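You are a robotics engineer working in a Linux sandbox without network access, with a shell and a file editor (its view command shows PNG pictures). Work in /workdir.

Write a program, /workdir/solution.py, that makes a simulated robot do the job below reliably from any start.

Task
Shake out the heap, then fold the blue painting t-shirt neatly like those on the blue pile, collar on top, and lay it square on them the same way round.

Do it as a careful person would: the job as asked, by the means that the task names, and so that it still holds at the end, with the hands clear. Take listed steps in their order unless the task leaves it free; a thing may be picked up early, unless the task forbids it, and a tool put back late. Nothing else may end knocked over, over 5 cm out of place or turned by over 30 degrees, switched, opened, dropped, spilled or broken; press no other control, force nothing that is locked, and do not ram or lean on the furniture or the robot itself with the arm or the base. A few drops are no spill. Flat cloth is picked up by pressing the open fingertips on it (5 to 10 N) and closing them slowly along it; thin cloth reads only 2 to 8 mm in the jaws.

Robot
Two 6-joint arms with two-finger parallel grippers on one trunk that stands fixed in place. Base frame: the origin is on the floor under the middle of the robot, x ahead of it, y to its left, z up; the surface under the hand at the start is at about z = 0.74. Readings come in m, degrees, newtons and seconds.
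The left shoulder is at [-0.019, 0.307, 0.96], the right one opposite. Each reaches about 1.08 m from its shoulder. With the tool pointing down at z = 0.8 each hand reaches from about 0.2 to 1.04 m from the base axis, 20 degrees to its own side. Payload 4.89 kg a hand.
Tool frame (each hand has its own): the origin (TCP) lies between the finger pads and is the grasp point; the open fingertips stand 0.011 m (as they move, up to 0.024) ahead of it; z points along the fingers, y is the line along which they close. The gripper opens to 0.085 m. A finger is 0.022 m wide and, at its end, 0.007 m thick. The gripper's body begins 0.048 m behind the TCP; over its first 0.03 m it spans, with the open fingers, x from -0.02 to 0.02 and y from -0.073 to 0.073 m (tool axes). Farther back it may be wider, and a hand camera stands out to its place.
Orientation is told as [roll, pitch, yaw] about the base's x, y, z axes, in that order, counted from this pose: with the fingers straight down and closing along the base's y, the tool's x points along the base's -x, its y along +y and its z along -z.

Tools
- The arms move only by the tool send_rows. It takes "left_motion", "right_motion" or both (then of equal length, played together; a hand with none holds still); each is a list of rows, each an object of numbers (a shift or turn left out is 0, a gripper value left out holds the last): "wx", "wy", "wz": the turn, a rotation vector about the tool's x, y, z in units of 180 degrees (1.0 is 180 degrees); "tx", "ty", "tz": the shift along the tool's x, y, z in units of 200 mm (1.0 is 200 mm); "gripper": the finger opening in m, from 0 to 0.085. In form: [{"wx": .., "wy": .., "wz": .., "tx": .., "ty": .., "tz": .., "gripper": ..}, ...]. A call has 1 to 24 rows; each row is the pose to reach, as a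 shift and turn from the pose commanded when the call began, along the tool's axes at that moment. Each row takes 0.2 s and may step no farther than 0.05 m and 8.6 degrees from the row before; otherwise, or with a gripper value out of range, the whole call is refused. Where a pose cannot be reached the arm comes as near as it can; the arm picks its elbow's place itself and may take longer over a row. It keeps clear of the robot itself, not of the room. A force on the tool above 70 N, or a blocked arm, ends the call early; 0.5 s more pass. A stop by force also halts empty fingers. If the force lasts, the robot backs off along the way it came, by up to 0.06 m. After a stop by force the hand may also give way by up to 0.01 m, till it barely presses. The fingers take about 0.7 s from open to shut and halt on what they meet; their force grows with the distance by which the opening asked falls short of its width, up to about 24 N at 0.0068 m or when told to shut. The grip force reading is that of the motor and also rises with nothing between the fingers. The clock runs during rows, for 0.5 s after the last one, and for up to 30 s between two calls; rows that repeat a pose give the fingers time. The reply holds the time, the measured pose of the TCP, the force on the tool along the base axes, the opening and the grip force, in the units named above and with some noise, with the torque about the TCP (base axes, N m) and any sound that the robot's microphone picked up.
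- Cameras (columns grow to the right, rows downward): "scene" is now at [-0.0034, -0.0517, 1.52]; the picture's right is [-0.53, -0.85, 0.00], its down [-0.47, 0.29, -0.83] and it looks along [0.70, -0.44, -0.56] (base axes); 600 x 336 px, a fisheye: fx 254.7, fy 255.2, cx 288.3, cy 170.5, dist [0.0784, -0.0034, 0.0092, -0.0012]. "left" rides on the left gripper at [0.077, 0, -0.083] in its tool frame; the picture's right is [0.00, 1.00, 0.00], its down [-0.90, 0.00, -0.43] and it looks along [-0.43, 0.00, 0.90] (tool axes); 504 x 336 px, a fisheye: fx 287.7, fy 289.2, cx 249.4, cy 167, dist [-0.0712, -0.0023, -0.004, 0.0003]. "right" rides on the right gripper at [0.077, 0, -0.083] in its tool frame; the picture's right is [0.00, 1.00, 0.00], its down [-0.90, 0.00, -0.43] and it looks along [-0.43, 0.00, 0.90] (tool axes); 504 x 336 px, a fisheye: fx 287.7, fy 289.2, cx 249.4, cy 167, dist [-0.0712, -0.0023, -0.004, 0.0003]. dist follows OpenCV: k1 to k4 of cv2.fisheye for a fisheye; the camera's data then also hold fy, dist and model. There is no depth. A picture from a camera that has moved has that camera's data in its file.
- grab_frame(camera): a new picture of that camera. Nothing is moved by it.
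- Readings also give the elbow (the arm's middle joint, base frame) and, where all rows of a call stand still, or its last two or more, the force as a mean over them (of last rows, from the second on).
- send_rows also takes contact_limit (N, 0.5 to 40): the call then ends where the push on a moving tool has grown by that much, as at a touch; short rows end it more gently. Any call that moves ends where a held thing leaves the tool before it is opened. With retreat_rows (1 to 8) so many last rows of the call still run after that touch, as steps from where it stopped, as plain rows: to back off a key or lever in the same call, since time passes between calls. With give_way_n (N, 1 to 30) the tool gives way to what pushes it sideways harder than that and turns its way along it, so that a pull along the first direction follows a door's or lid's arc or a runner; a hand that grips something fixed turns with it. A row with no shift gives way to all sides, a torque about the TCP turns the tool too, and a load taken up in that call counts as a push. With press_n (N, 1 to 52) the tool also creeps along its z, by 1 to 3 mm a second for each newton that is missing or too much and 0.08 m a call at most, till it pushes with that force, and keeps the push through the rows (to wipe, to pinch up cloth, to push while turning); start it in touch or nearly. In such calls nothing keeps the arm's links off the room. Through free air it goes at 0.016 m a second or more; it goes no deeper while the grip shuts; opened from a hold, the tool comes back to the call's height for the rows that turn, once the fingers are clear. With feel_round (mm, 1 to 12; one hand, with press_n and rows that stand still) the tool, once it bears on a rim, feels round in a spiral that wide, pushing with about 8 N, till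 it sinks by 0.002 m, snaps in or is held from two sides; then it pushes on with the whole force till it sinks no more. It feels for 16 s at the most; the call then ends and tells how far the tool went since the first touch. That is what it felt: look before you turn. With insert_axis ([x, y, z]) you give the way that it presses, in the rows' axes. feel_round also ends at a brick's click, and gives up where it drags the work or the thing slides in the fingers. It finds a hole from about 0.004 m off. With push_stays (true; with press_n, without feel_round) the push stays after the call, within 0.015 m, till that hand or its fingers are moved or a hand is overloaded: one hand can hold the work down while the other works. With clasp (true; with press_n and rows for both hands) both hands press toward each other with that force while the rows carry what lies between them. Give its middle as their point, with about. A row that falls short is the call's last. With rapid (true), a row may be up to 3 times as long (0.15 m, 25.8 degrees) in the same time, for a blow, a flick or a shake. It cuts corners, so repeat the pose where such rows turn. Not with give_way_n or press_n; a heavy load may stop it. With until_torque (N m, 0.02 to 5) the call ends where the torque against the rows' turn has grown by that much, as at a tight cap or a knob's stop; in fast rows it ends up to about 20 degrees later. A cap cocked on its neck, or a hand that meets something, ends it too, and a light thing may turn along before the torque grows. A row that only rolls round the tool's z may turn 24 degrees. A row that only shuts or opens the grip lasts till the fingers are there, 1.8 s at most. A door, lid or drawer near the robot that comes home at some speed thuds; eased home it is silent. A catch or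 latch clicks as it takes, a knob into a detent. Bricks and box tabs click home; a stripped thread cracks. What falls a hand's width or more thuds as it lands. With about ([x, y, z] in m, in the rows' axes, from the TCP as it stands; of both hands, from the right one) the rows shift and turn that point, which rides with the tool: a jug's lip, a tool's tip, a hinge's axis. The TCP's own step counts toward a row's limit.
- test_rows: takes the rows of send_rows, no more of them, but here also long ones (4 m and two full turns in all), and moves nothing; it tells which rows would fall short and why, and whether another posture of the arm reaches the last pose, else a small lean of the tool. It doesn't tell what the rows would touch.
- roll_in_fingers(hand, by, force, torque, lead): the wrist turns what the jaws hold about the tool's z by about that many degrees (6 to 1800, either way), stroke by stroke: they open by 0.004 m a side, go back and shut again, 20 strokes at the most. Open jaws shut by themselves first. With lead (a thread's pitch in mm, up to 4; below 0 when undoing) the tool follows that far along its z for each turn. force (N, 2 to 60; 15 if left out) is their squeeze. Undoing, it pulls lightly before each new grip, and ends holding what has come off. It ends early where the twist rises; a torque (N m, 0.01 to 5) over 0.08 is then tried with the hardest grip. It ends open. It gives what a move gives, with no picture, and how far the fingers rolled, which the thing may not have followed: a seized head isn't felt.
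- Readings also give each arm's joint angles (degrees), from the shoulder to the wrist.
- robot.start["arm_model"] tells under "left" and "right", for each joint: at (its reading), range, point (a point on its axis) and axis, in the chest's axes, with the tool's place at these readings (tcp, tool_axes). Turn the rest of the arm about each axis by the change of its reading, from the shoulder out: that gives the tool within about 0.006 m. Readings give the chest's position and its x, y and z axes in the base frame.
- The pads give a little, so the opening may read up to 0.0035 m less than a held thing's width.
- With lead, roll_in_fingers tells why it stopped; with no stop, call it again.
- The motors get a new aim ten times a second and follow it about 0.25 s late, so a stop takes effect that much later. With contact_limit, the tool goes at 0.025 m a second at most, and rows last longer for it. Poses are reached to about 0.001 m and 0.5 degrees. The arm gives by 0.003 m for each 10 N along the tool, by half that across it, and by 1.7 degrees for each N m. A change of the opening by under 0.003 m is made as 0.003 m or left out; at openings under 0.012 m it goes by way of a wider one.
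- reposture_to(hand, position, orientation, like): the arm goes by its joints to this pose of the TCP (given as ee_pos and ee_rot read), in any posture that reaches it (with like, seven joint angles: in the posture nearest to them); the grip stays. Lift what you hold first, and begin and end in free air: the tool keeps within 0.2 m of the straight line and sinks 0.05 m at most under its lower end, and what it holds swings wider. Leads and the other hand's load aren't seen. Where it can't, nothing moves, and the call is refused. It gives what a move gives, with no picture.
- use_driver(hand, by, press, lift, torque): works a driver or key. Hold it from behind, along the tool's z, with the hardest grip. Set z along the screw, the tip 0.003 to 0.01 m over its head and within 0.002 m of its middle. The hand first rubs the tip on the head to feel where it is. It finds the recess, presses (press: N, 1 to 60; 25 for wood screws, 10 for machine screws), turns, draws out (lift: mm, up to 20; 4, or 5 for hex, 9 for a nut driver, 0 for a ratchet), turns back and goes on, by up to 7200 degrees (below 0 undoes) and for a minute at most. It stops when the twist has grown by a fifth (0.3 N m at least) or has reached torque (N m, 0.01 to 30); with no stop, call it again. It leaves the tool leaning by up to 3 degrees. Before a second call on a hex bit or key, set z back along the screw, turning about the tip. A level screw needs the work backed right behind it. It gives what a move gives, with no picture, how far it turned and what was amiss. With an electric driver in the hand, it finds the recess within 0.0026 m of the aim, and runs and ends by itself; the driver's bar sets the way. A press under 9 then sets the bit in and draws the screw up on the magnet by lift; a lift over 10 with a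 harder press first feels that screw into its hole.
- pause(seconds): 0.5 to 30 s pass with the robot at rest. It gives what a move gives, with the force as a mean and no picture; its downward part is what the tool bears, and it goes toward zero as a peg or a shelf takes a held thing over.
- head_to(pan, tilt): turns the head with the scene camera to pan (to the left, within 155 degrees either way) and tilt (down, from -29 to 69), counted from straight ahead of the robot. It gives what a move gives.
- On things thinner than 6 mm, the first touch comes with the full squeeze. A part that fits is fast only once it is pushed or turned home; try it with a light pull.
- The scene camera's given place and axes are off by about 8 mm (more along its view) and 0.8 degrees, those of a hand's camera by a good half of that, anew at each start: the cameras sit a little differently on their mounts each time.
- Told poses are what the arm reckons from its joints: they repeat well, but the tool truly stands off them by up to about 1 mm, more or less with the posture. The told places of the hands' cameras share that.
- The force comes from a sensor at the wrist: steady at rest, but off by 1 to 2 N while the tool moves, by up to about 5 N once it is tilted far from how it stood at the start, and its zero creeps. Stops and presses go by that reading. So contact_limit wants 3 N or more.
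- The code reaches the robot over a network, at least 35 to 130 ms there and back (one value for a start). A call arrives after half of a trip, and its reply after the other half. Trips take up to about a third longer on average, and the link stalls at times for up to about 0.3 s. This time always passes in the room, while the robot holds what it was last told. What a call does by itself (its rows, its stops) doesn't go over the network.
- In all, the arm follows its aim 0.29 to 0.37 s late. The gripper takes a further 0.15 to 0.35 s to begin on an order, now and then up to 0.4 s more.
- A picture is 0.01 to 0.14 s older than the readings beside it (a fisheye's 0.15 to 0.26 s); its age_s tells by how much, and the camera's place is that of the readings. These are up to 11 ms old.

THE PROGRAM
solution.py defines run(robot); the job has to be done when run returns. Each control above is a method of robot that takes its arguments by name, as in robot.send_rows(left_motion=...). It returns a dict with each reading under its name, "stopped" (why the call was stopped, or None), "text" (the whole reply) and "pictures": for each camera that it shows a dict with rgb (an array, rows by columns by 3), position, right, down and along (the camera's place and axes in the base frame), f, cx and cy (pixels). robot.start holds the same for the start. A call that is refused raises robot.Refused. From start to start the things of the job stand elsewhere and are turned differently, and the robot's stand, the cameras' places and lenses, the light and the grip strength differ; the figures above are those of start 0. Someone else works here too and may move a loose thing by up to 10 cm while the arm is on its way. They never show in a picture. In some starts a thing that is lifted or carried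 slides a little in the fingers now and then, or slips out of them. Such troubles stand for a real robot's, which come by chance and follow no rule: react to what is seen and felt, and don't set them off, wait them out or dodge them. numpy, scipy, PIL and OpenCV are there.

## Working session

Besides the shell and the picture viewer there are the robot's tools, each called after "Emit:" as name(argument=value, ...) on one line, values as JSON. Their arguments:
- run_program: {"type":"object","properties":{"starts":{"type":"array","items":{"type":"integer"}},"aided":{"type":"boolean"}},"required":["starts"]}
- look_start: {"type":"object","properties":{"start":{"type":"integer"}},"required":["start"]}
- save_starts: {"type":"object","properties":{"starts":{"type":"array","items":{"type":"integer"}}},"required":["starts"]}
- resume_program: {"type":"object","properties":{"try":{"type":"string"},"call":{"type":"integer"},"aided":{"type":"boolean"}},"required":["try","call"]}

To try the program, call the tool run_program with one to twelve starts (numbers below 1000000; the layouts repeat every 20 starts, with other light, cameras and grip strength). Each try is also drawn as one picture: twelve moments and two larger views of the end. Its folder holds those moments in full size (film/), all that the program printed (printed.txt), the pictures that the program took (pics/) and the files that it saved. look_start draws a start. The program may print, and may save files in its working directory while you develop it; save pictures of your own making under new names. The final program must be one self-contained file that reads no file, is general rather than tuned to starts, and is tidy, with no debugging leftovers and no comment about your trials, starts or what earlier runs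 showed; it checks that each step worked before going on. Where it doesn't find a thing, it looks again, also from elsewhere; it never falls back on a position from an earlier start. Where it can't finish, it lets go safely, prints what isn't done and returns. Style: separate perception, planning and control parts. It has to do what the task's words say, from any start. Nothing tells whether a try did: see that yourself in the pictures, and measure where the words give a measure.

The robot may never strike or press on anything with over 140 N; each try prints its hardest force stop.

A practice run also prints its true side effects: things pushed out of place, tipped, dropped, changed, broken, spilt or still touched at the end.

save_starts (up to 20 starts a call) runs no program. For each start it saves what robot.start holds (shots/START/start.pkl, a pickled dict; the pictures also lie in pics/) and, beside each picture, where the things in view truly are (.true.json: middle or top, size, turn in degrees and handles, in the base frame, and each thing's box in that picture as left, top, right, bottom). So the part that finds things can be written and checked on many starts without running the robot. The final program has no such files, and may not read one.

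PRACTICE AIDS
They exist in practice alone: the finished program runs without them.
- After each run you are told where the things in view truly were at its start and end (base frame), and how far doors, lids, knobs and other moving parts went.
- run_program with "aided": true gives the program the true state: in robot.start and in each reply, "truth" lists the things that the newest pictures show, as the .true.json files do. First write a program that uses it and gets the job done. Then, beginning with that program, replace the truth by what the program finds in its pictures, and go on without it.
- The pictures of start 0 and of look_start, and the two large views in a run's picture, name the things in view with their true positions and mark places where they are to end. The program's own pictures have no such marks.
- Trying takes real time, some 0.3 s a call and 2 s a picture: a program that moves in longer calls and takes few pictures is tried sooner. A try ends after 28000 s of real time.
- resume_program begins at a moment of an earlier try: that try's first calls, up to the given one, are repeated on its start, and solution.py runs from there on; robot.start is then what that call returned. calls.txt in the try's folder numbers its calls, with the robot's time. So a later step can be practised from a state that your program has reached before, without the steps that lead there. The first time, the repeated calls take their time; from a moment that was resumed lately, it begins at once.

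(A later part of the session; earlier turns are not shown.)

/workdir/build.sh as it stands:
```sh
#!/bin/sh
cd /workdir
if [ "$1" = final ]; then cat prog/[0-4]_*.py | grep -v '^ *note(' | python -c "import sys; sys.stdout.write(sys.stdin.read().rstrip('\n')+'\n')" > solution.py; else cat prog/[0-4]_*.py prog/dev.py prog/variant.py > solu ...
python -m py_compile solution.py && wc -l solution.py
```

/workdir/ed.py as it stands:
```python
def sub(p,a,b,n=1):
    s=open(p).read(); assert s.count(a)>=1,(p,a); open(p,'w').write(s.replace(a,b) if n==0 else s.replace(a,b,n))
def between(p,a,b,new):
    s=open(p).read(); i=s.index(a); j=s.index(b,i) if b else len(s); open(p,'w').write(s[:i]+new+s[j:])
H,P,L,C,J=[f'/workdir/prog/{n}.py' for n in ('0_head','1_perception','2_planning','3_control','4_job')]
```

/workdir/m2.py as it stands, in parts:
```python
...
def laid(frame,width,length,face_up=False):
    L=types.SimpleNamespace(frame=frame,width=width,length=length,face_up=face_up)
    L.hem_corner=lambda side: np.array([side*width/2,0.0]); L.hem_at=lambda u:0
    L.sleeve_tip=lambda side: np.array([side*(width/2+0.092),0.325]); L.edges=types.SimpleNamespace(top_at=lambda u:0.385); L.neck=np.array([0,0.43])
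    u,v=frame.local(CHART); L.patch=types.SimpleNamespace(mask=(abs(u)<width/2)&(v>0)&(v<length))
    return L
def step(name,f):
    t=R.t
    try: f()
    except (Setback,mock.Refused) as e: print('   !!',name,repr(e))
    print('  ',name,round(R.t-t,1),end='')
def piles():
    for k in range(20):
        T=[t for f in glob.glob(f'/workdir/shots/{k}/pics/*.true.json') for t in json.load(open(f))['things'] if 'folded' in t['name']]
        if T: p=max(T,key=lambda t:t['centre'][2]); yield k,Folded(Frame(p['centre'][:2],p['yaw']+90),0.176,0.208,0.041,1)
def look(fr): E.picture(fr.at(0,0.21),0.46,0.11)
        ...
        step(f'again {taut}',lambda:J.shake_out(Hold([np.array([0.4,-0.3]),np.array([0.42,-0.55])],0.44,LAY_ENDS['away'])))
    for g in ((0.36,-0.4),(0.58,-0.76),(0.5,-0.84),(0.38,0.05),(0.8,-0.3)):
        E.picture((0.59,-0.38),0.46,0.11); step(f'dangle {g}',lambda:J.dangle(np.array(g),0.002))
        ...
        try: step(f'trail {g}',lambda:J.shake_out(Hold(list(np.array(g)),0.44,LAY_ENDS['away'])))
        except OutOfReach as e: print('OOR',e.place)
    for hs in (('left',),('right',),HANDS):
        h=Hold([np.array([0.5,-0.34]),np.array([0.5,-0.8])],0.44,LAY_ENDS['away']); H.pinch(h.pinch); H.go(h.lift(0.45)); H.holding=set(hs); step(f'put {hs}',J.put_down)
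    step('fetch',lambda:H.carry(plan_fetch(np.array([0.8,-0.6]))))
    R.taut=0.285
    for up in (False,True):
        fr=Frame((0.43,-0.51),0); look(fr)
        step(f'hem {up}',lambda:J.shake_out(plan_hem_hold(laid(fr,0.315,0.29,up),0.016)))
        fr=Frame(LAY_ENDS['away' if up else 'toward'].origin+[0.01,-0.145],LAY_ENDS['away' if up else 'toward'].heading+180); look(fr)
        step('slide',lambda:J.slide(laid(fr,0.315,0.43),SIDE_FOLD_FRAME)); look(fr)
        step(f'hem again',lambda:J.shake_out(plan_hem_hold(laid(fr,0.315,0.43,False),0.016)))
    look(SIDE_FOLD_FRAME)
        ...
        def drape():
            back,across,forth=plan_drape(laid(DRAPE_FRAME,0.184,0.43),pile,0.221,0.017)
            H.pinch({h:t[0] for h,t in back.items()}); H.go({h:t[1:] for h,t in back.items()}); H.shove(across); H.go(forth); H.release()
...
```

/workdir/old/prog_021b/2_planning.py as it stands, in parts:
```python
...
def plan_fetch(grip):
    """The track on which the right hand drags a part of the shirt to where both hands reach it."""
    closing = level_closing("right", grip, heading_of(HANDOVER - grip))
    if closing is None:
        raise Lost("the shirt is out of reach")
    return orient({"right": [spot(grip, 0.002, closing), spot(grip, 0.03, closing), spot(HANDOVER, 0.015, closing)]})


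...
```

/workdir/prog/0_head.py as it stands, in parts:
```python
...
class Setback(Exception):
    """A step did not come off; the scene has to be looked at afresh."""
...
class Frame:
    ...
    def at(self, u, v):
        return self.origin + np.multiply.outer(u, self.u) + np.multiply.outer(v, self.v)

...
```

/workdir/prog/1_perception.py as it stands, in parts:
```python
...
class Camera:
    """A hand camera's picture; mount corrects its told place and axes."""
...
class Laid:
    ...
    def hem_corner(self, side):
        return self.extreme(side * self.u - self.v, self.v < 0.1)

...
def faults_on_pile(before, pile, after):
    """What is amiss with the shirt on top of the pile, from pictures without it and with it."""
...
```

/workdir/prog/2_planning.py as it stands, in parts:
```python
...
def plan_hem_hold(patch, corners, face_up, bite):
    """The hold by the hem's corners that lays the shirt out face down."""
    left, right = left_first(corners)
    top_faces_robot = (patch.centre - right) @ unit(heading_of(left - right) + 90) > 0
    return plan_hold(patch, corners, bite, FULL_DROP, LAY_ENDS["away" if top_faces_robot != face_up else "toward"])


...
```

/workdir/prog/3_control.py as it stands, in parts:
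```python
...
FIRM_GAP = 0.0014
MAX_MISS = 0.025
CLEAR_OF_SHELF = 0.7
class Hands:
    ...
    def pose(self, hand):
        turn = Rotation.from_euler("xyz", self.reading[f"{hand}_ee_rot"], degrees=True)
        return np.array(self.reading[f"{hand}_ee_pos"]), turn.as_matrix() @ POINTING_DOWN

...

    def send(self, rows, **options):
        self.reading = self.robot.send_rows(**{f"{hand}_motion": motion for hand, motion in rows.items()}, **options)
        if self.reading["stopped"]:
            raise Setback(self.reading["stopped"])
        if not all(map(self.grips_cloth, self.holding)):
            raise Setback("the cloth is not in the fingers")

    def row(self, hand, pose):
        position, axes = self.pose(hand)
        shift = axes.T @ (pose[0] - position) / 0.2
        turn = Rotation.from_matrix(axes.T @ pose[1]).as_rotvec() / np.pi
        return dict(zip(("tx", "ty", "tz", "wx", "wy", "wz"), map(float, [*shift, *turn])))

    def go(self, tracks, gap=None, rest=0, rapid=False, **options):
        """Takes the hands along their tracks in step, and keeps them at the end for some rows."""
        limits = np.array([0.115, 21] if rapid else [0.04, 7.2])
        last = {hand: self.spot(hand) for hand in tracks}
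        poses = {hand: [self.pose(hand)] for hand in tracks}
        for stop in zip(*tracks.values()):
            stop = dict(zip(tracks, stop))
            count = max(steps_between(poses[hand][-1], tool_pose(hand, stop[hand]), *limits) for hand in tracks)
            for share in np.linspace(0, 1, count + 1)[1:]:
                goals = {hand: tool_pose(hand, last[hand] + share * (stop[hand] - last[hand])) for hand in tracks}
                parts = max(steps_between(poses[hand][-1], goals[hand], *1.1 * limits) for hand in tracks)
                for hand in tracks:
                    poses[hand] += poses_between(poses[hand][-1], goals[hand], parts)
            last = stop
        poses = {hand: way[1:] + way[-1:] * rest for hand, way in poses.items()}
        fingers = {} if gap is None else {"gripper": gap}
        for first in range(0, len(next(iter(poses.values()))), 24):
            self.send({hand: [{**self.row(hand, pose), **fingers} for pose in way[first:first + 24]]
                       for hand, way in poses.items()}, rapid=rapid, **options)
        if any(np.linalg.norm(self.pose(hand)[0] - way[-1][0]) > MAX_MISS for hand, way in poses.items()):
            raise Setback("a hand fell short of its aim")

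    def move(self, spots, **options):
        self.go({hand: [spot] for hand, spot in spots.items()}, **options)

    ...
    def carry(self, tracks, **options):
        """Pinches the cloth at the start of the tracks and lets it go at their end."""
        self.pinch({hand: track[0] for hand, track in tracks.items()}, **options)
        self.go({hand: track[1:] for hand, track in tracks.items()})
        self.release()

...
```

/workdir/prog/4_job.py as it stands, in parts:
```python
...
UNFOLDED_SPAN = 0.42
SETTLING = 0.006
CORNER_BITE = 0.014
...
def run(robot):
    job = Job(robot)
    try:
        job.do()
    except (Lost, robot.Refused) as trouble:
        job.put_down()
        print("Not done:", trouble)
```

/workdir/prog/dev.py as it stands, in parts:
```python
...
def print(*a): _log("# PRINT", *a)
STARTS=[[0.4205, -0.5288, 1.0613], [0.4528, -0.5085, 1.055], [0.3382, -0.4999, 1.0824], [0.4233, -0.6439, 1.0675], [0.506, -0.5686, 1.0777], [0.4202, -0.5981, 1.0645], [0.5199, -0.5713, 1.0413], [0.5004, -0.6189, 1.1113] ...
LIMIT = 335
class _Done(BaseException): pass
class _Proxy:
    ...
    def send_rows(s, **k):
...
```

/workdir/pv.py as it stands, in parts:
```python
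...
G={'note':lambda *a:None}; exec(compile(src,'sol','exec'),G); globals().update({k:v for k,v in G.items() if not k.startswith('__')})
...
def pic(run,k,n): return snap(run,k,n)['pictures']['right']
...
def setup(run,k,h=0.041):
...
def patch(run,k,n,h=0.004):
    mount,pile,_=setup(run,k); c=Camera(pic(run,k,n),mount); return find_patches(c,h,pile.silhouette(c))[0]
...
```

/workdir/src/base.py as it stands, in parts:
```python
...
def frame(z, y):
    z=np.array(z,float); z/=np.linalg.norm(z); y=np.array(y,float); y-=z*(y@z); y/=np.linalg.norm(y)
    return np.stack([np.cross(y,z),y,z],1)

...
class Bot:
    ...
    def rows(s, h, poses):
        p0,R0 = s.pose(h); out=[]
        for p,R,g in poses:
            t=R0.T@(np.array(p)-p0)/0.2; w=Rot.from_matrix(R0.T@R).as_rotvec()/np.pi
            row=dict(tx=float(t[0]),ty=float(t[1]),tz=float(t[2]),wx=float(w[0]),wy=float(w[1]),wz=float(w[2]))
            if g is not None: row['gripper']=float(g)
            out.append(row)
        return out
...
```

```bash
cd /workdir && cat > e26.py <<'E'
from ed import *
between(C,'''        for first in range(0, len(next(iter(poses.values()))), 24):''','    def move(self','''        for first in range(0, len(next(iter(poses.values()))), 24):
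            ways = {hand: way[first:first + 24] for hand, way in poses.items()}
            self.send({hand: [{**self.row(hand, pose), **fingers} for pose in way] for hand, way in ways.items()},
                      rapid=rapid, **options)
            if any(self.fell_short(hand, way[-1][0]) for hand, way in ways.items()):
                raise Setback("a hand fell short of its aim")

''')
sub(C,'MAX_MISS = 0.025','MAX_MISS = 0.01')
sub(C,'''    def send(self, rows, **options):
        self.reading = self.robot.send_rows(**{f"{hand}_motion": motion for hand, motion in rows.items()}, **options)
''','''    def fell_short(self, hand, aim):
        hindered = any(name.startswith(f"{hand} hand out of reach") for name in self.reading)
        return hindered and np.linalg.norm(self.pose(hand)[0] - aim) > MAX_MISS

    def send(self, rows, **options):
        try:
            self.reading = self.robot.send_rows(**{f"{hand}_motion": rows[hand] for hand in rows}, **options)
        except self.robot.Refused as refusal:
            raise Setback(refusal) from refusal
''')
sub(J,'except (Lost, robot.Refused) as trouble:','except Lost as trouble:')
m='/workdir/m2.py'
sub(m,"        except OutOfReach as e: print('OOR',e.place)","        except Setback as e: print('OOR',g)")
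sub(m,"    step('fetch',lambda:H.carry(plan_fetch(np.array([0.8,-0.6]))))\n","")
sub(m,"plan_hem_hold(laid(fr,0.315,0.29,up),0.016)","hemhold(laid(fr,0.315,0.29,up))")
sub(m,"plan_hem_hold(laid(fr,0.315,0.43,False),0.016)","hemhold(laid(fr,0.315,0.43,False))")
sub(m,"def step(name","def hemhold(s):\n    s.patch.centre=s.frame.at(0,0.2); return plan_hem_hold(s.patch,[s.frame.at(*s.hem_corner(k)) for k in (1,-1)],s.face_up,0.016)\ndef step(name")
sub(m,"pile,0.221,","pile,",0)
sub(m,"0.176,0.208","0.176,0.213")
sub(m,"for g in ((0.36,-0.4),","for g in ((0.5,-0.3),(0.36,-0.4),")
E
python e26.py && ./build.sh && timeout 550 python m2.py 2>&1 | cut -c1-330 | head -150
```

```text
1417 solution.py
   shake 0.39 28.6   shake 0.43 31.4   shake 0.48 34.2   again 0.25 22.2   again 0.45 33.4   again 0.55 39.0   dangle (0.5, -0.3) 17.2   dangle (0.36, -0.4) 17.4   dangle (0.58, -0.76) 18.6   dangle (0.5, -0.84) 19.0   dangle (0.38, 0.05) 18.4   dangle (0.8, -0.3) 18.2   diag 0.46 22.2   diag 0.52 26.4   trail ((0.75, -0.3), (0.
call 214 t 409.6 {'left': array([ 0.54, -0.29,  1.26]), 'right': array([ 0.57, -0.71,  1.25])} {'close': (np.float64(0.016), 'w3', 'elbow', 3)}
   trail ((0.48, -0.43), (0.77, -0.78)) 22.6   trail ((0.55, -0.37), (0.47, -0.66)) 30.6   trail ((0.36, -0.3), (0.36, -0.6)) 30.6   put ('left',) 7.2   put ('right',) 8.6   put ('left', 'right') 6.4
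call 291 t 556.0 {'left': array([ 0.36, -0.36,  0.78]), 'right': array([ 0.4 , -0.64,  0.78])} {'right shelf/wall': ('grip', 7, array([ 0.82, -0.56,  1.31]))}
   hem False 22.8
call 295 t 565.6 {'left': array([ 0.39, -0.37,  0.83]), 'right': array([ 0.73, -0.56,  0.83])} {'close': (np.float64(0.024), 'w1', 'upper', 6)}
   slide 9.0
call 308 t 592.6 {'left': array([ 0.36, -0.35,  0.78]), 'right': array([ 0.4 , -0.64,  0.78])} {'right shelf/wall': ('grip', 7, array([ 0.82, -0.56,  1.31]))}
   hem again 22.8   hem True 22.4   slide 11.2   hem again 22.6   sleeve 7.4   sleeve 7.2   pull 7.2   pull 6.8   side1 10.0   side2 10.0   slide 10.40 [ 0.705 -0.018] -7.0
   drape 19.0
call 400 t 759.8 {'left': array([0.43, 0.09, 0.76]), 'right': array([ 0.42, -0.05,  0.76])} {'close': (np.float64(0.011), 'grip', 'grip', 11)}
   last 14.8   off 18.01 [ 0.811 -0.124] 2.0
   drape 18.4
call 427 t 817.4 {'left': array([ 0.53, -0.06,  0.76]), 'right': array([ 0.53, -0.2 ,  0.76])} {'close': (np.float64(0.011), 'grip', 'grip', 11)}
   last 14.8   off 19.03 [ 0.727 -0.118] 10.0
   drape 17.8
call 455 t 875.6 {'left': array([ 0.44, -0.1 ,  0.76]), 'right': array([ 0.46, -0.24,  0.76])} {'close': (np.float64(0.011), 'grip', 'grip', 11)}
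   last 15.0   off 17.84 [ 0.663 -0.058] -15.0
   drape 19.0
call 482 t 933.8 {'left': array([0.41, 0.08, 0.76]), 'right': array([ 0.37, -0.05,  0.76])} {'close': (np.float64(0.011), 'grip', 'grip', 11)}
   last 15.0   off 17.46 [ 0.794 -0.119] 3.0
   drape 17.8
call 509 t 990.2 {'left': array([ 0.51, -0.06,  0.76]), 'right': array([ 0.52, -0.2 ,  0.76])} {'close': (np.float64(0.011), 'grip', 'grip', 11)}
   last 14.8   off 19.08 [ 0.773 -0.039] 20.0
   drape 18.2
call 537 t 1048.6 {'left': array([ 0.48, -0.07,  0.76]), 'right': array([ 0.53, -0.2 ,  0.76])} {'close': (np.float64(0.011), 'grip', 'grip', 11)}
   last 14.6   off 19.09 [ 0.659 -0.066] 11.0
   drape 17.8
call 565 t 1107.2 {'left': array([ 0.37, -0.05,  0.76]), 'right': array([ 0.4 , -0.19,  0.76])} {'close': (np.float64(0.011), 'grip', 'grip', 11)}
   last 15.0   off 17.610 [ 0.681 -0.061] -19.0
   drape 19.0
call 592 t 1165.2 {'left': array([0.44, 0.1 , 0.76]), 'right': array([ 0.39, -0.04,  0.76])} {'close': (np.float64(0.011), 'grip', 'grip', 11)}
   last 15.0   off 17.611 [ 0.662 -0.036] -5.0
   drape 18.4
call 619 t 1222.2 {'left': array([0.39, 0.06, 0.76]), 'right': array([ 0.38, -0.08,  0.76])} {'close': (np.float64(0.011), 'grip', 'grip', 11)}
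   last 14.8   off 17.613 [ 0.655 -0.052] -7.0
   drape 18.4
call 646 t 1279.2 {'left': array([0.38, 0.05, 0.76]), 'right': array([ 0.37, -0.09,  0.76])} {'close': (np.float64(0.011), 'grip', 'grip', 11)}
   last 14.8   off 17.414 [ 0.673 -0.077] 2.0
   drape 18.4
call 673 t 1336.0 {'left': array([ 0.39, -0.02,  0.76]), 'right': array([ 0.39, -0.16,  0.76])} {'close': (np.float64(0.011), 'grip', 'grip', 11)}
   last 14.8   off 17.415 [ 0.656 -0.06 ] 16.0
   drape 17.8
call 700 t 1392.2 {'left': array([ 0.37, -0.07,  0.76]), 'right': array([ 0.41, -0.21,  0.76])} {'close': (np.float64(0.011), 'grip', 'grip', 11)}
   last 14.6   off 17.416 [ 0.781 -0.004] -1.0
   drape 19.0
call 727 t 1450.0 {'left': array([0.5 , 0.07, 0.76]), 'right': array([ 0.5 , -0.07,  0.76])} {'close': (np.float64(0.011), 'grip', 'grip', 11)}
   last 14.8   off 19.217 [ 0.679 -0.044] -21.0
   drape 19.0
call 755 t 1509.6 {'left': array([0.44, 0.12, 0.76]), 'right': array([ 0.39, -0.01,  0.76])} {'close': (np.float64(0.011), 'grip', 'grip', 11)}
   last 15.0   off 17.418 [ 0.695 -0.127] 11.0
   drape 17.8
call 782 t 1565.8 {'left': array([ 0.41, -0.11,  0.76]), 'right': array([ 0.43, -0.25,  0.76])} {'close': (np.float64(0.011), 'grip', 'grip', 11)}
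   last 14.8   off 17.819 [ 0.769 -0.134] 14.0
   drape 17.8
call 809 t 1623.0 {'left': array([ 0.48, -0.13,  0.76]), 'right': array([ 0.51, -0.27,  0.76])} {'close': (np.float64(0.011), 'grip', 'grip', 11)}
   last 14.6   off 18.2
```

```bash
cd /workdir && cat > ins.py <<'E'
from pv import *
import sys
G['note']=lambda *a: print('   ',[np.round(x,3) for x in a[1:]],end='') if a[0]=='placed' else None
for run in sys.argv[1:]:
  for d in sorted(glob.glob(f'runs/{run}_start*'),key=lambda d:int(d.split('start')[1])):
    k=d.split('start')[1]; n=0; ns=[]
    for l in open(d+'/log.txt'):
        if l.startswith('   snap'): n=int(l.split()[1])
        if l.startswith('# print score'): ns.append(n)
    for n in ns:
        m,p,c=setup(run,k); print(run,k,end=''); print(faults_on_pile(c,p,Camera(pic(run,k,n),m)))
E
python ins.py 021 020 019 018 | sed -E 's/np.float64//g; s/array//g; s/[(),]//g'
```

```text
021 300    [[ 0.012 -0.005] 0.0 [ 0.012 -0.004] 0.002 0.198 0.222 0.877][]
021 301    [[-0.002 -0.008] 0.0 [ 0.003 -0.003] 0.003 0.182 0.212 0.913][]
021 302    [[ 0.    -0.007] 0.0 [ 0.006 -0.003] 0.003 0.186 0.212 0.928][]
021 303    [[ 0.002 -0.004] 2.0 [ 0.004 -0.004] 0.003 0.186 0.218 0.92][]
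021 304    [[-0.002 -0.001] 2.0 [ 0.015 -0.005] 0.002 0.206 0.212 0.883][]
021 305    [[-0.002  0.002] 0.0 [ 0.001 -0.   ] 0.001 0.18 0.218 0.898][]
021 309    [[ 0.01  -0.007] 4.0 [0.007 0.001] 0.003 0.19 0.22 0.908][]
021 310    [[ 0.005 -0.009] 0.0 [ 0.011 -0.007] 0.006 0.19 0.216 0.919][]
021 311    [[ 0.001 -0.01 ] -2.0 [ 0.009 -0.007] 0.002 0.194 0.214 0.929][]
021 312    [[-0.003 -0.002] -2.0 [ 0.002 -0.007] 0.004 0.186 0.206 0.934][]
021 319    [[-0.004 -0.005] -2.0 [ 0.002 -0.   ] 0.003 0.182 0.22 0.898][]
020 200    [[-0.003 -0.003] 2.0 [ 0.009 -0.   ] 0.005 0.19 0.22 0.91][]
020 203    [[ 0.006 -0.003] 2.0 [ 0.007 -0.003] 0.004 0.19 0.214 0.918][]
020 206    [[-0.002  0.003] 2.0 [ 0.006 -0.001] 0.005 0.186 0.224 0.919][]
020 207    [[0.002 0.006] 2.0 [ 0.007 -0.01 ] 0.005 0.19 0.21 0.925][]
020 209    [[ 0.    -0.004] -6.0 [ 0.01  -0.003] 0.002 0.196 0.216 0.911][]
020 215    [[ 0.002 -0.004] 0.0 [ 0.013 -0.   ] 0.005 0.198 0.218 0.92][]
020 216    [[0. 0.] 0.0 [0.021 0.003] 0.012 0.206 0.232 0.928][]
020 222    [[ 0.003 -0.002] -2.0 [0.011 0.009] 0.005 0.198 0.226 0.956][]
020 224    [[ 0.002 -0.004] -2.0 [ 0.012 -0.   ] 0.002 0.202 0.216 0.879][]
020 238    [[ 0.002 -0.009] 0.0 [ 0.009 -0.002] 0.003 0.198 0.214 0.909][]
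019 101    [[0.004 0.003] 0.0 [ 0.003 -0.001] 0.002 0.186 0.222 0.907][]
019 102    [[ 0.01  -0.001] -2.0 [0.009 0.005] 0.003 0.19 0.228 0.881][]
019 104    [[ 0.007 -0.003] 2.0 [ 0.021 -0.011] 0.009 0.198 0.202 0.92][]
019 105    [[0.01  0.003] -4.0 [ 0.012 -0.005] 0.007 0.194 0.22 0.905][]
019 108    [[0.02  0.004] -4.0 [0.011 0.003] 0.001 0.198 0.216 0.903][]
019 110    [[ 0.012 -0.   ] 4.0 [ 0.009 -0.007] 0.002 0.19 0.214 0.908][]
019 111    [[ 0.012 -0.001] -2.0 [ 0.014 -0.006] 0.001 0.2 0.212 0.899][]
019 112    [[0.008 0.006] 0.0 [ 0.016 -0.001] 0.004 0.206 0.226 0.915][]
019 113    [[0.01  0.007] -2.0 [ 0.009 -0.004] 0.005 0.188 0.218 0.886][]
019 114    [[ 0.004 -0.001] -4.0 [ 0.007 -0.002] 0.001 0.196 0.214 0.913][]
019 118    [[ 0.005 -0.002] -4.0 [ 0.01  -0.002] 0.003 0.198 0.222 0.892][]
019 119    [[0.02  0.004] 0.0 [0.019 0.001] 0.002 0.21 0.22 0.898][]
```

```bash
cd /workdir && sed -i 's/^SETTLING = 0.006/SETTLING = 0.008/' prog/4_job.py && sed -i 's/^LIMIT = 335/LIMIT = 520/' prog/dev.py && ./build.sh
```

```text
1417 solution.py
```

Emit:
run_program(starts=[402,404,405,408,409,411,413,414,416,417,418,419], aided=false)

```text
start 402: the program ran to its end; ended at 232 s after 128 calls; force stops 0; side effects: none; picture: runs/022_start402/film.png
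truly, at the start (base frame, m): blue painting t-shirt middle [0.592, -0.39, 0.772], its own corners (two of the hem, then the upper outer ends) [[0.671, -0.384, 0.741], [0.599, -0.393, 0.741], [0.543, -0.291, 0.741], [0.647, -0.466, 0.741]], the middle of its top edge [0.508, -0.366, 0.745], 20% lying open; folded blue t-shirt middle [0.788, -0.062, 0.771], turned -79.0 degrees; folded blue t-shirt middle [0.799, -0.05, 0.75], turned -82.0 degrees
truly, at the end (base frame, m): blue painting t-shirt middle [0.778, -0.061, 0.795], its own corners (two of the hem, then the upper outer ends) [[0.851, -0.025, 0.796], [0.878, -0.082, 0.791], [0.777, -0.052, 0.793], [0.814, -0.087, 0.794]], the middle of its top edge [0.887, -0.04, 0.785], 28% lying open; folded blue t-shirt middle [0.788, -0.062, 0.771], turned -79.0 degrees; folded blue t-shirt middle [0.799, -0.05, 0.75], turned -82.0 degrees
truly, parts that move: light switch rocker turns from -7 (shut) to 7 (open) degrees: 7 at the start, 7 to 7 on the way, 7 at the end; door lever turns from 0 (shut) to 40 (open) degrees: -0 at the start, -0 to -0 on the way, -0 at the end

start 404: the program ran to its end; ended at 253 s after 128 calls; force stops 0; side effects: none; picture: runs/022_start404/film.png
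truly, at the start (base frame, m): blue painting t-shirt middle [0.598, -0.369, 0.772], its own corners (two of the hem, then the upper outer ends) [[0.519, -0.376, 0.741], [0.591, -0.367, 0.741], [0.647, -0.468, 0.741], [0.543, -0.294, 0.741]], the middle of its top edge [0.682, -0.394, 0.745], 20% lying open; folded blue t-shirt middle [0.663, -0.058, 0.771], turned -105.0 degrees; folded blue t-shirt middle [0.672, -0.058, 0.75], turned -108.0 degrees
truly, at the end (base frame, m): blue painting t-shirt middle [0.65, -0.052, 0.795], its own corners (two of the hem, then the upper outer ends) [[0.728, -0.051, 0.791], [0.728, -0.113, 0.795], [0.651, -0.045, 0.787], [0.674, -0.076, 0.792]], the middle of its top edge [0.763, -0.083, 0.783], 29% lying open; folded blue t-shirt middle [0.663, -0.058, 0.771], turned -105.0 degrees; folded blue t-shirt middle [0.672, -0.058, 0.75], turned -108.0 degrees

start 405: the program ran to its end; ended at 277 s after 149 calls; force stops 0; side effects: none; picture: runs/022_start405/film.png
truly, at the start (base frame, m): blue painting t-shirt middle [0.592, -0.39, 0.772], its own corners (two of the hem, then the upper outer ends) [[0.671, -0.384, 0.741], [0.599, -0.393, 0.741], [0.543, -0.291, 0.741], [0.647, -0.466, 0.741]], the middle of its top edge [0.508, -0.366, 0.745], 20% lying open; folded blue t-shirt middle [0.75, -0.061, 0.771], turned -84.0 degrees; folded blue t-shirt middle [0.762, -0.053, 0.75], turned -87.0 degrees
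truly, at the end (base frame, m): blue painting t-shirt middle [0.745, -0.06, 0.795], its own corners (two of the hem, then the upper outer ends) [[0.831, -0.038, 0.797], [0.836, -0.081, 0.794], [0.773, -0.044, 0.799], [0.764, -0.073, 0.803]], the middle of its top edge [0.85, -0.045, 0.788], 27% lying open; folded blue t-shirt middle [0.75, -0.061, 0.771], turned -84.0 degrees; folded blue t-shirt middle [0.762, -0.053, 0.75], turned -87.0 degrees
truly, parts that move: light switch rocker turns from -7 (shut) to 7 (open) degrees: 7 at the start, 7 to 7 on the way, 7 at the end; door lever turns from 0 (shut) to 40 (open) degrees: -0 at the start, -0 to -0 on the way, -0 at the end

start 408: the program ran to its end; ended at 277 s after 152 calls; force stops 0; side effects: none; picture: runs/022_start408/film.png
truly, at the start (base frame, m): blue painting t-shirt middle [0.592, -0.39, 0.772], its own corners (two of the hem, then the upper outer ends) [[0.671, -0.384, 0.741], [0.599, -0.393, 0.741], [0.543, -0.291, 0.741], [0.647, -0.466, 0.741]], the middle of its top edge [0.508, -0.366, 0.745], 20% lying open
truly, at the end (base frame, m): blue painting t-shirt middle [0.765, -0.035, 0.796], its own corners (two of the hem, then the upper outer ends) [[0.848, 0.023, 0.796], [0.862, -0.048, 0.794], [0.767, -0.054, 0.792], [0.782, -0.035, 0.809]], the middle of its top edge [0.865, 0.007, 0.785], 28% lying open; folded blue t-shirt middle [0.773, -0.039, 0.771], turned -70.0 degrees; folded blue t-shirt middle [0.782, -0.03, 0.75], turned -72.0 degrees
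truly, parts that move: light switch rocker turns from -7 (shut) to 7 (open) degrees: 7 at the start, 7 to 7 on the way, 7 at the end; door lever turns from 0 (shut) to 40 (open) degrees: -0 at the start, -0 to -0 on the way, -0 at the end

start 409: the program ran to its end; ended at 270 s after 141 calls; force stops 0; side effects: none; picture: runs/022_start409/film.png
truly, at the start (base frame, m): blue painting t-shirt middle [0.598, -0.37, 0.772], its own corners (two of the hem, then the upper outer ends) [[0.519, -0.376, 0.741], [0.591, -0.367, 0.741], [0.647, -0.469, 0.741], [0.543, -0.294, 0.741]], the middle of its top edge [0.682, -0.394, 0.745], 20% lying open; folded blue t-shirt middle [0.658, -0.066, 0.771], turned -79.0 degrees; folded blue t-shirt middle [0.669, -0.054, 0.75], turned -82.0 degrees
truly, at the end (base frame, m): blue painting t-shirt middle [0.653, -0.066, 0.796], its own corners (two of the hem, then the upper outer ends) [[0.708, -0.036, 0.795], [0.726, -0.072, 0.788], [0.659, -0.08, 0.787], [0.694, -0.076, 0.813]], the middle of its top edge [0.756, -0.048, 0.789], 27% lying open; folded blue t-shirt middle [0.659, -0.066, 0.771], turned -79.0 degrees; folded blue t-shirt middle [0.67, -0.054, 0.75], turned -82.0 degrees

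start 411: the program ran to its end; ended at 305 s after 162 calls; force stops 0; side effects: none; picture: runs/022_start411/film.png
truly, at the start (base frame, m): blue painting t-shirt middle [0.598, -0.369, 0.772], its own corners (two of the hem, then the upper outer ends) [[0.519, -0.376, 0.741], [0.591, -0.367, 0.741], [0.647, -0.468, 0.741], [0.543, -0.294, 0.741]], the middle of its top edge [0.682, -0.394, 0.745], 20% lying open; folded blue t-shirt middle [0.662, -0.036, 0.771], turned -95.0 degrees; folded blue t-shirt middle [0.672, -0.038, 0.75], turned -98.0 degrees
truly, at the end (base frame, m): blue painting t-shirt middle [0.651, -0.032, 0.795], its own corners (two of the hem, then the upper outer ends) [[0.731, -0.022, 0.793], [0.741, -0.068, 0.791], [0.663, -0.009, 0.794], [0.671, -0.041, 0.8]], the middle of its top edge [0.765, -0.062, 0.783], 29% lying open; folded blue t-shirt middle [0.662, -0.036, 0.771], turned -95.0 degrees; folded blue t-shirt middle [0.672, -0.038, 0.75], turned -98.0 degrees

start 413: the program ran to its end; ended at 251 s after 127 calls; force stops 0; side effects: none; picture: runs/022_start413/film.png
truly, at the start (base frame, m): blue painting t-shirt middle [0.598, -0.37, 0.772], its own corners (two of the hem, then the upper outer ends) [[0.519, -0.376, 0.741], [0.591, -0.367, 0.741], [0.647, -0.469, 0.741], [0.543, -0.294, 0.741]], the middle of its top edge [0.682, -0.394, 0.745], 20% lying open; folded blue t-shirt middle [0.655, -0.052, 0.771], turned -97.0 degrees; folded blue t-shirt middle [0.664, -0.056, 0.75], turned -100.0 degrees
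truly, at the end (base frame, m): blue painting t-shirt middle [0.644, -0.053, 0.796], its own corners (two of the hem, then the upper outer ends) [[0.708, -0.043, 0.794], [0.729, -0.095, 0.792], [0.653, -0.032, 0.795], [0.68, -0.08, 0.797]], the middle of its top edge [0.759, -0.069, 0.783], 30% lying open; folded blue t-shirt middle [0.655, -0.052, 0.771], turned -97.0 degrees; folded blue t-shirt middle [0.665, -0.056, 0.75], turned -100.0 degrees

start 414: the program ran to its end; ended at 255 s after 125 calls; force stops 1, the hardest at 70 N; side effects: none; picture: runs/022_start414/film.png
truly, at the start (base frame, m): blue painting t-shirt middle [0.592, -0.39, 0.772], its own corners (two of the hem, then the upper outer ends) [[0.671, -0.384, 0.741], [0.599, -0.393, 0.741], [0.543, -0.291, 0.741], [0.647, -0.466, 0.741]], the middle of its top edge [0.508, -0.366, 0.745], 20% lying open; folded blue t-shirt middle [0.673, -0.077, 0.771], turned -88.0 degrees; folded blue t-shirt middle [0.683, -0.073, 0.75], turned -91.0 degrees
truly, at the end (base frame, m): blue painting t-shirt middle [0.665, -0.073, 0.797], its own corners (two of the hem, then the upper outer ends) [[0.761, -0.042, 0.79], [0.761, -0.116, 0.79], [0.669, -0.093, 0.803], [0.698, -0.089, 0.813]], the middle of its top edge [0.768, -0.07, 0.783], 27% lying open; folded blue t-shirt middle [0.673, -0.077, 0.771], turned -88.0 degrees; folded blue t-shirt middle [0.683, -0.073, 0.75], turned -91.0 degrees

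start 416: the program ran to its end; ended at 246 s after 126 calls; force stops 0; side effects: none; picture: runs/022_start416/film.png
truly, at the start (base frame, m): blue painting t-shirt middle [0.598, -0.369, 0.772], its own corners (two of the hem, then the upper outer ends) [[0.519, -0.376, 0.741], [0.591, -0.367, 0.741], [0.647, -0.468, 0.741], [0.543, -0.294, 0.741]], the middle of its top edge [0.682, -0.394, 0.745], 20% lying open; folded blue t-shirt middle [0.781, -0.004, 0.771], turned -91.0 degrees; folded blue t-shirt middle [0.791, -0.001, 0.75], turned -93.0 degrees
truly, at the end (base frame, m): blue painting t-shirt middle [0.77, 0.002, 0.797], its own corners (two of the hem, then the upper outer ends) [[0.85, 0.018, 0.785], [0.837, -0.01, 0.79], [0.8, 0.02, 0.796], [0.781, -0.022, 0.795]], the middle of its top edge [0.87, 0.006, 0.783], 27% lying open; folded blue t-shirt middle [0.781, -0.004, 0.771], turned -91.0 degrees; folded blue t-shirt middle [0.791, -0.001, 0.75], turned -93.0 degrees
truly, parts that move: light switch rocker turns from -7 (shut) to 7 (open) degrees: 7 at the start, 7 to 7 on the way, 7 at the end; door lever turns from 0 (shut) to 40 (open) degrees: -0 at the start, -0 to -0 on the way, -0 at the end

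start 417: the program ran to its end; ended at 246 s after 126 calls; force stops 0; side effects: none; picture: runs/022_start417/film.png
truly, at the start (base frame, m): blue painting t-shirt middle [0.592, -0.39, 0.772], its own corners (two of the hem, then the upper outer ends) [[0.671, -0.384, 0.741], [0.599, -0.393, 0.741], [0.543, -0.291, 0.741], [0.647, -0.466, 0.741]], the middle of its top edge [0.508, -0.366, 0.745], 20% lying open; folded blue t-shirt middle [0.679, -0.044, 0.771], turned -111.0 degrees; folded blue t-shirt middle [0.688, -0.04, 0.75], turned -114.0 degrees
truly, at the end (base frame, m): blue painting t-shirt middle [0.677, -0.046, 0.795], its own corners (two of the hem, then the upper outer ends) [[0.775, -0.063, 0.79], [0.741, -0.104, 0.804], [0.691, -0.033, 0.794], [0.696, -0.099, 0.803]], the middle of its top edge [0.779, -0.077, 0.785], 28% lying open; folded blue t-shirt middle [0.679, -0.044, 0.771], turned -111.0 degrees; folded blue t-shirt middle [0.688, -0.04, 0.75], turned -114.0 degrees
truly, parts that move: light switch rocker turns from -7 (shut) to 7 (open) degrees: 7 at the start, 7 to 7 on the way, 7 at the end; door lever turns from 0 (shut) to 40 (open) degrees: -0 at the start, -0 to -0 on the way, -0 at the end

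start 418: the program ran to its end; ended at 248 s after 125 calls; force stops 0; side effects: none; picture: runs/022_start418/film.png
truly, at the start (base frame, m): blue painting t-shirt middle [0.598, -0.369, 0.772], its own corners (two of the hem, then the upper outer ends) [[0.519, -0.376, 0.741], [0.591, -0.367, 0.741], [0.647, -0.468, 0.741], [0.543, -0.294, 0.741]], the middle of its top edge [0.682, -0.394, 0.745], 20% lying open; folded blue t-shirt middle [0.695, -0.127, 0.771], turned -79.0 degrees; folded blue t-shirt middle [0.706, -0.115, 0.75], turned -81.0 degrees
truly, at the end (base frame, m): blue painting t-shirt middle [0.684, -0.124, 0.797], its own corners (two of the hem, then the upper outer ends) [[0.76, -0.092, 0.791], [0.759, -0.129, 0.794], [0.681, -0.139, 0.794], [0.705, -0.148, 0.813]], the middle of its top edge [0.79, -0.116, 0.783], 27% lying open; folded blue t-shirt middle [0.695, -0.127, 0.771], turned -79.0 degrees; folded blue t-shirt middle [0.706, -0.115, 0.75], turned -81.0 degrees

start 419: the program ran to its end; ended at 256 s after 129 calls; force stops 0; side effects: none; picture: runs/022_start419/film.png
truly, at the start (base frame, m): blue painting t-shirt middle [0.598, -0.369, 0.772], its own corners (two of the hem, then the upper outer ends) [[0.519, -0.376, 0.741], [0.591, -0.367, 0.741], [0.647, -0.468, 0.741], [0.543, -0.294, 0.741]], the middle of its top edge [0.682, -0.394, 0.745], 20% lying open; folded blue t-shirt middle [0.769, -0.134, 0.771], turned -76.0 degrees; folded blue t-shirt middle [0.779, -0.121, 0.75], turned -78.0 degrees
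truly, at the end (base frame, m): blue painting t-shirt middle [0.759, -0.135, 0.796], its own corners (two of the hem, then the upper outer ends) [[0.823, -0.104, 0.791], [0.83, -0.129, 0.793], [0.769, -0.109, 0.789], [0.803, -0.149, 0.806]], the middle of its top edge [0.873, -0.121, 0.783], 29% lying open; folded blue t-shirt middle [0.769, -0.133, 0.771], turned -76.0 degrees; folded blue t-shirt middle [0.779, -0.121, 0.75], turned -78.0 degrees; light switch rocker middle [1.084, -0.05, 1.193], turned to 7.0 degrees (shut -7.0, open 7.0)
truly, parts that move: light switch rocker turns from -7 (shut) to 7 (open) degrees: 7 at the start, 7 to 7 on the way, 7 at the end
```

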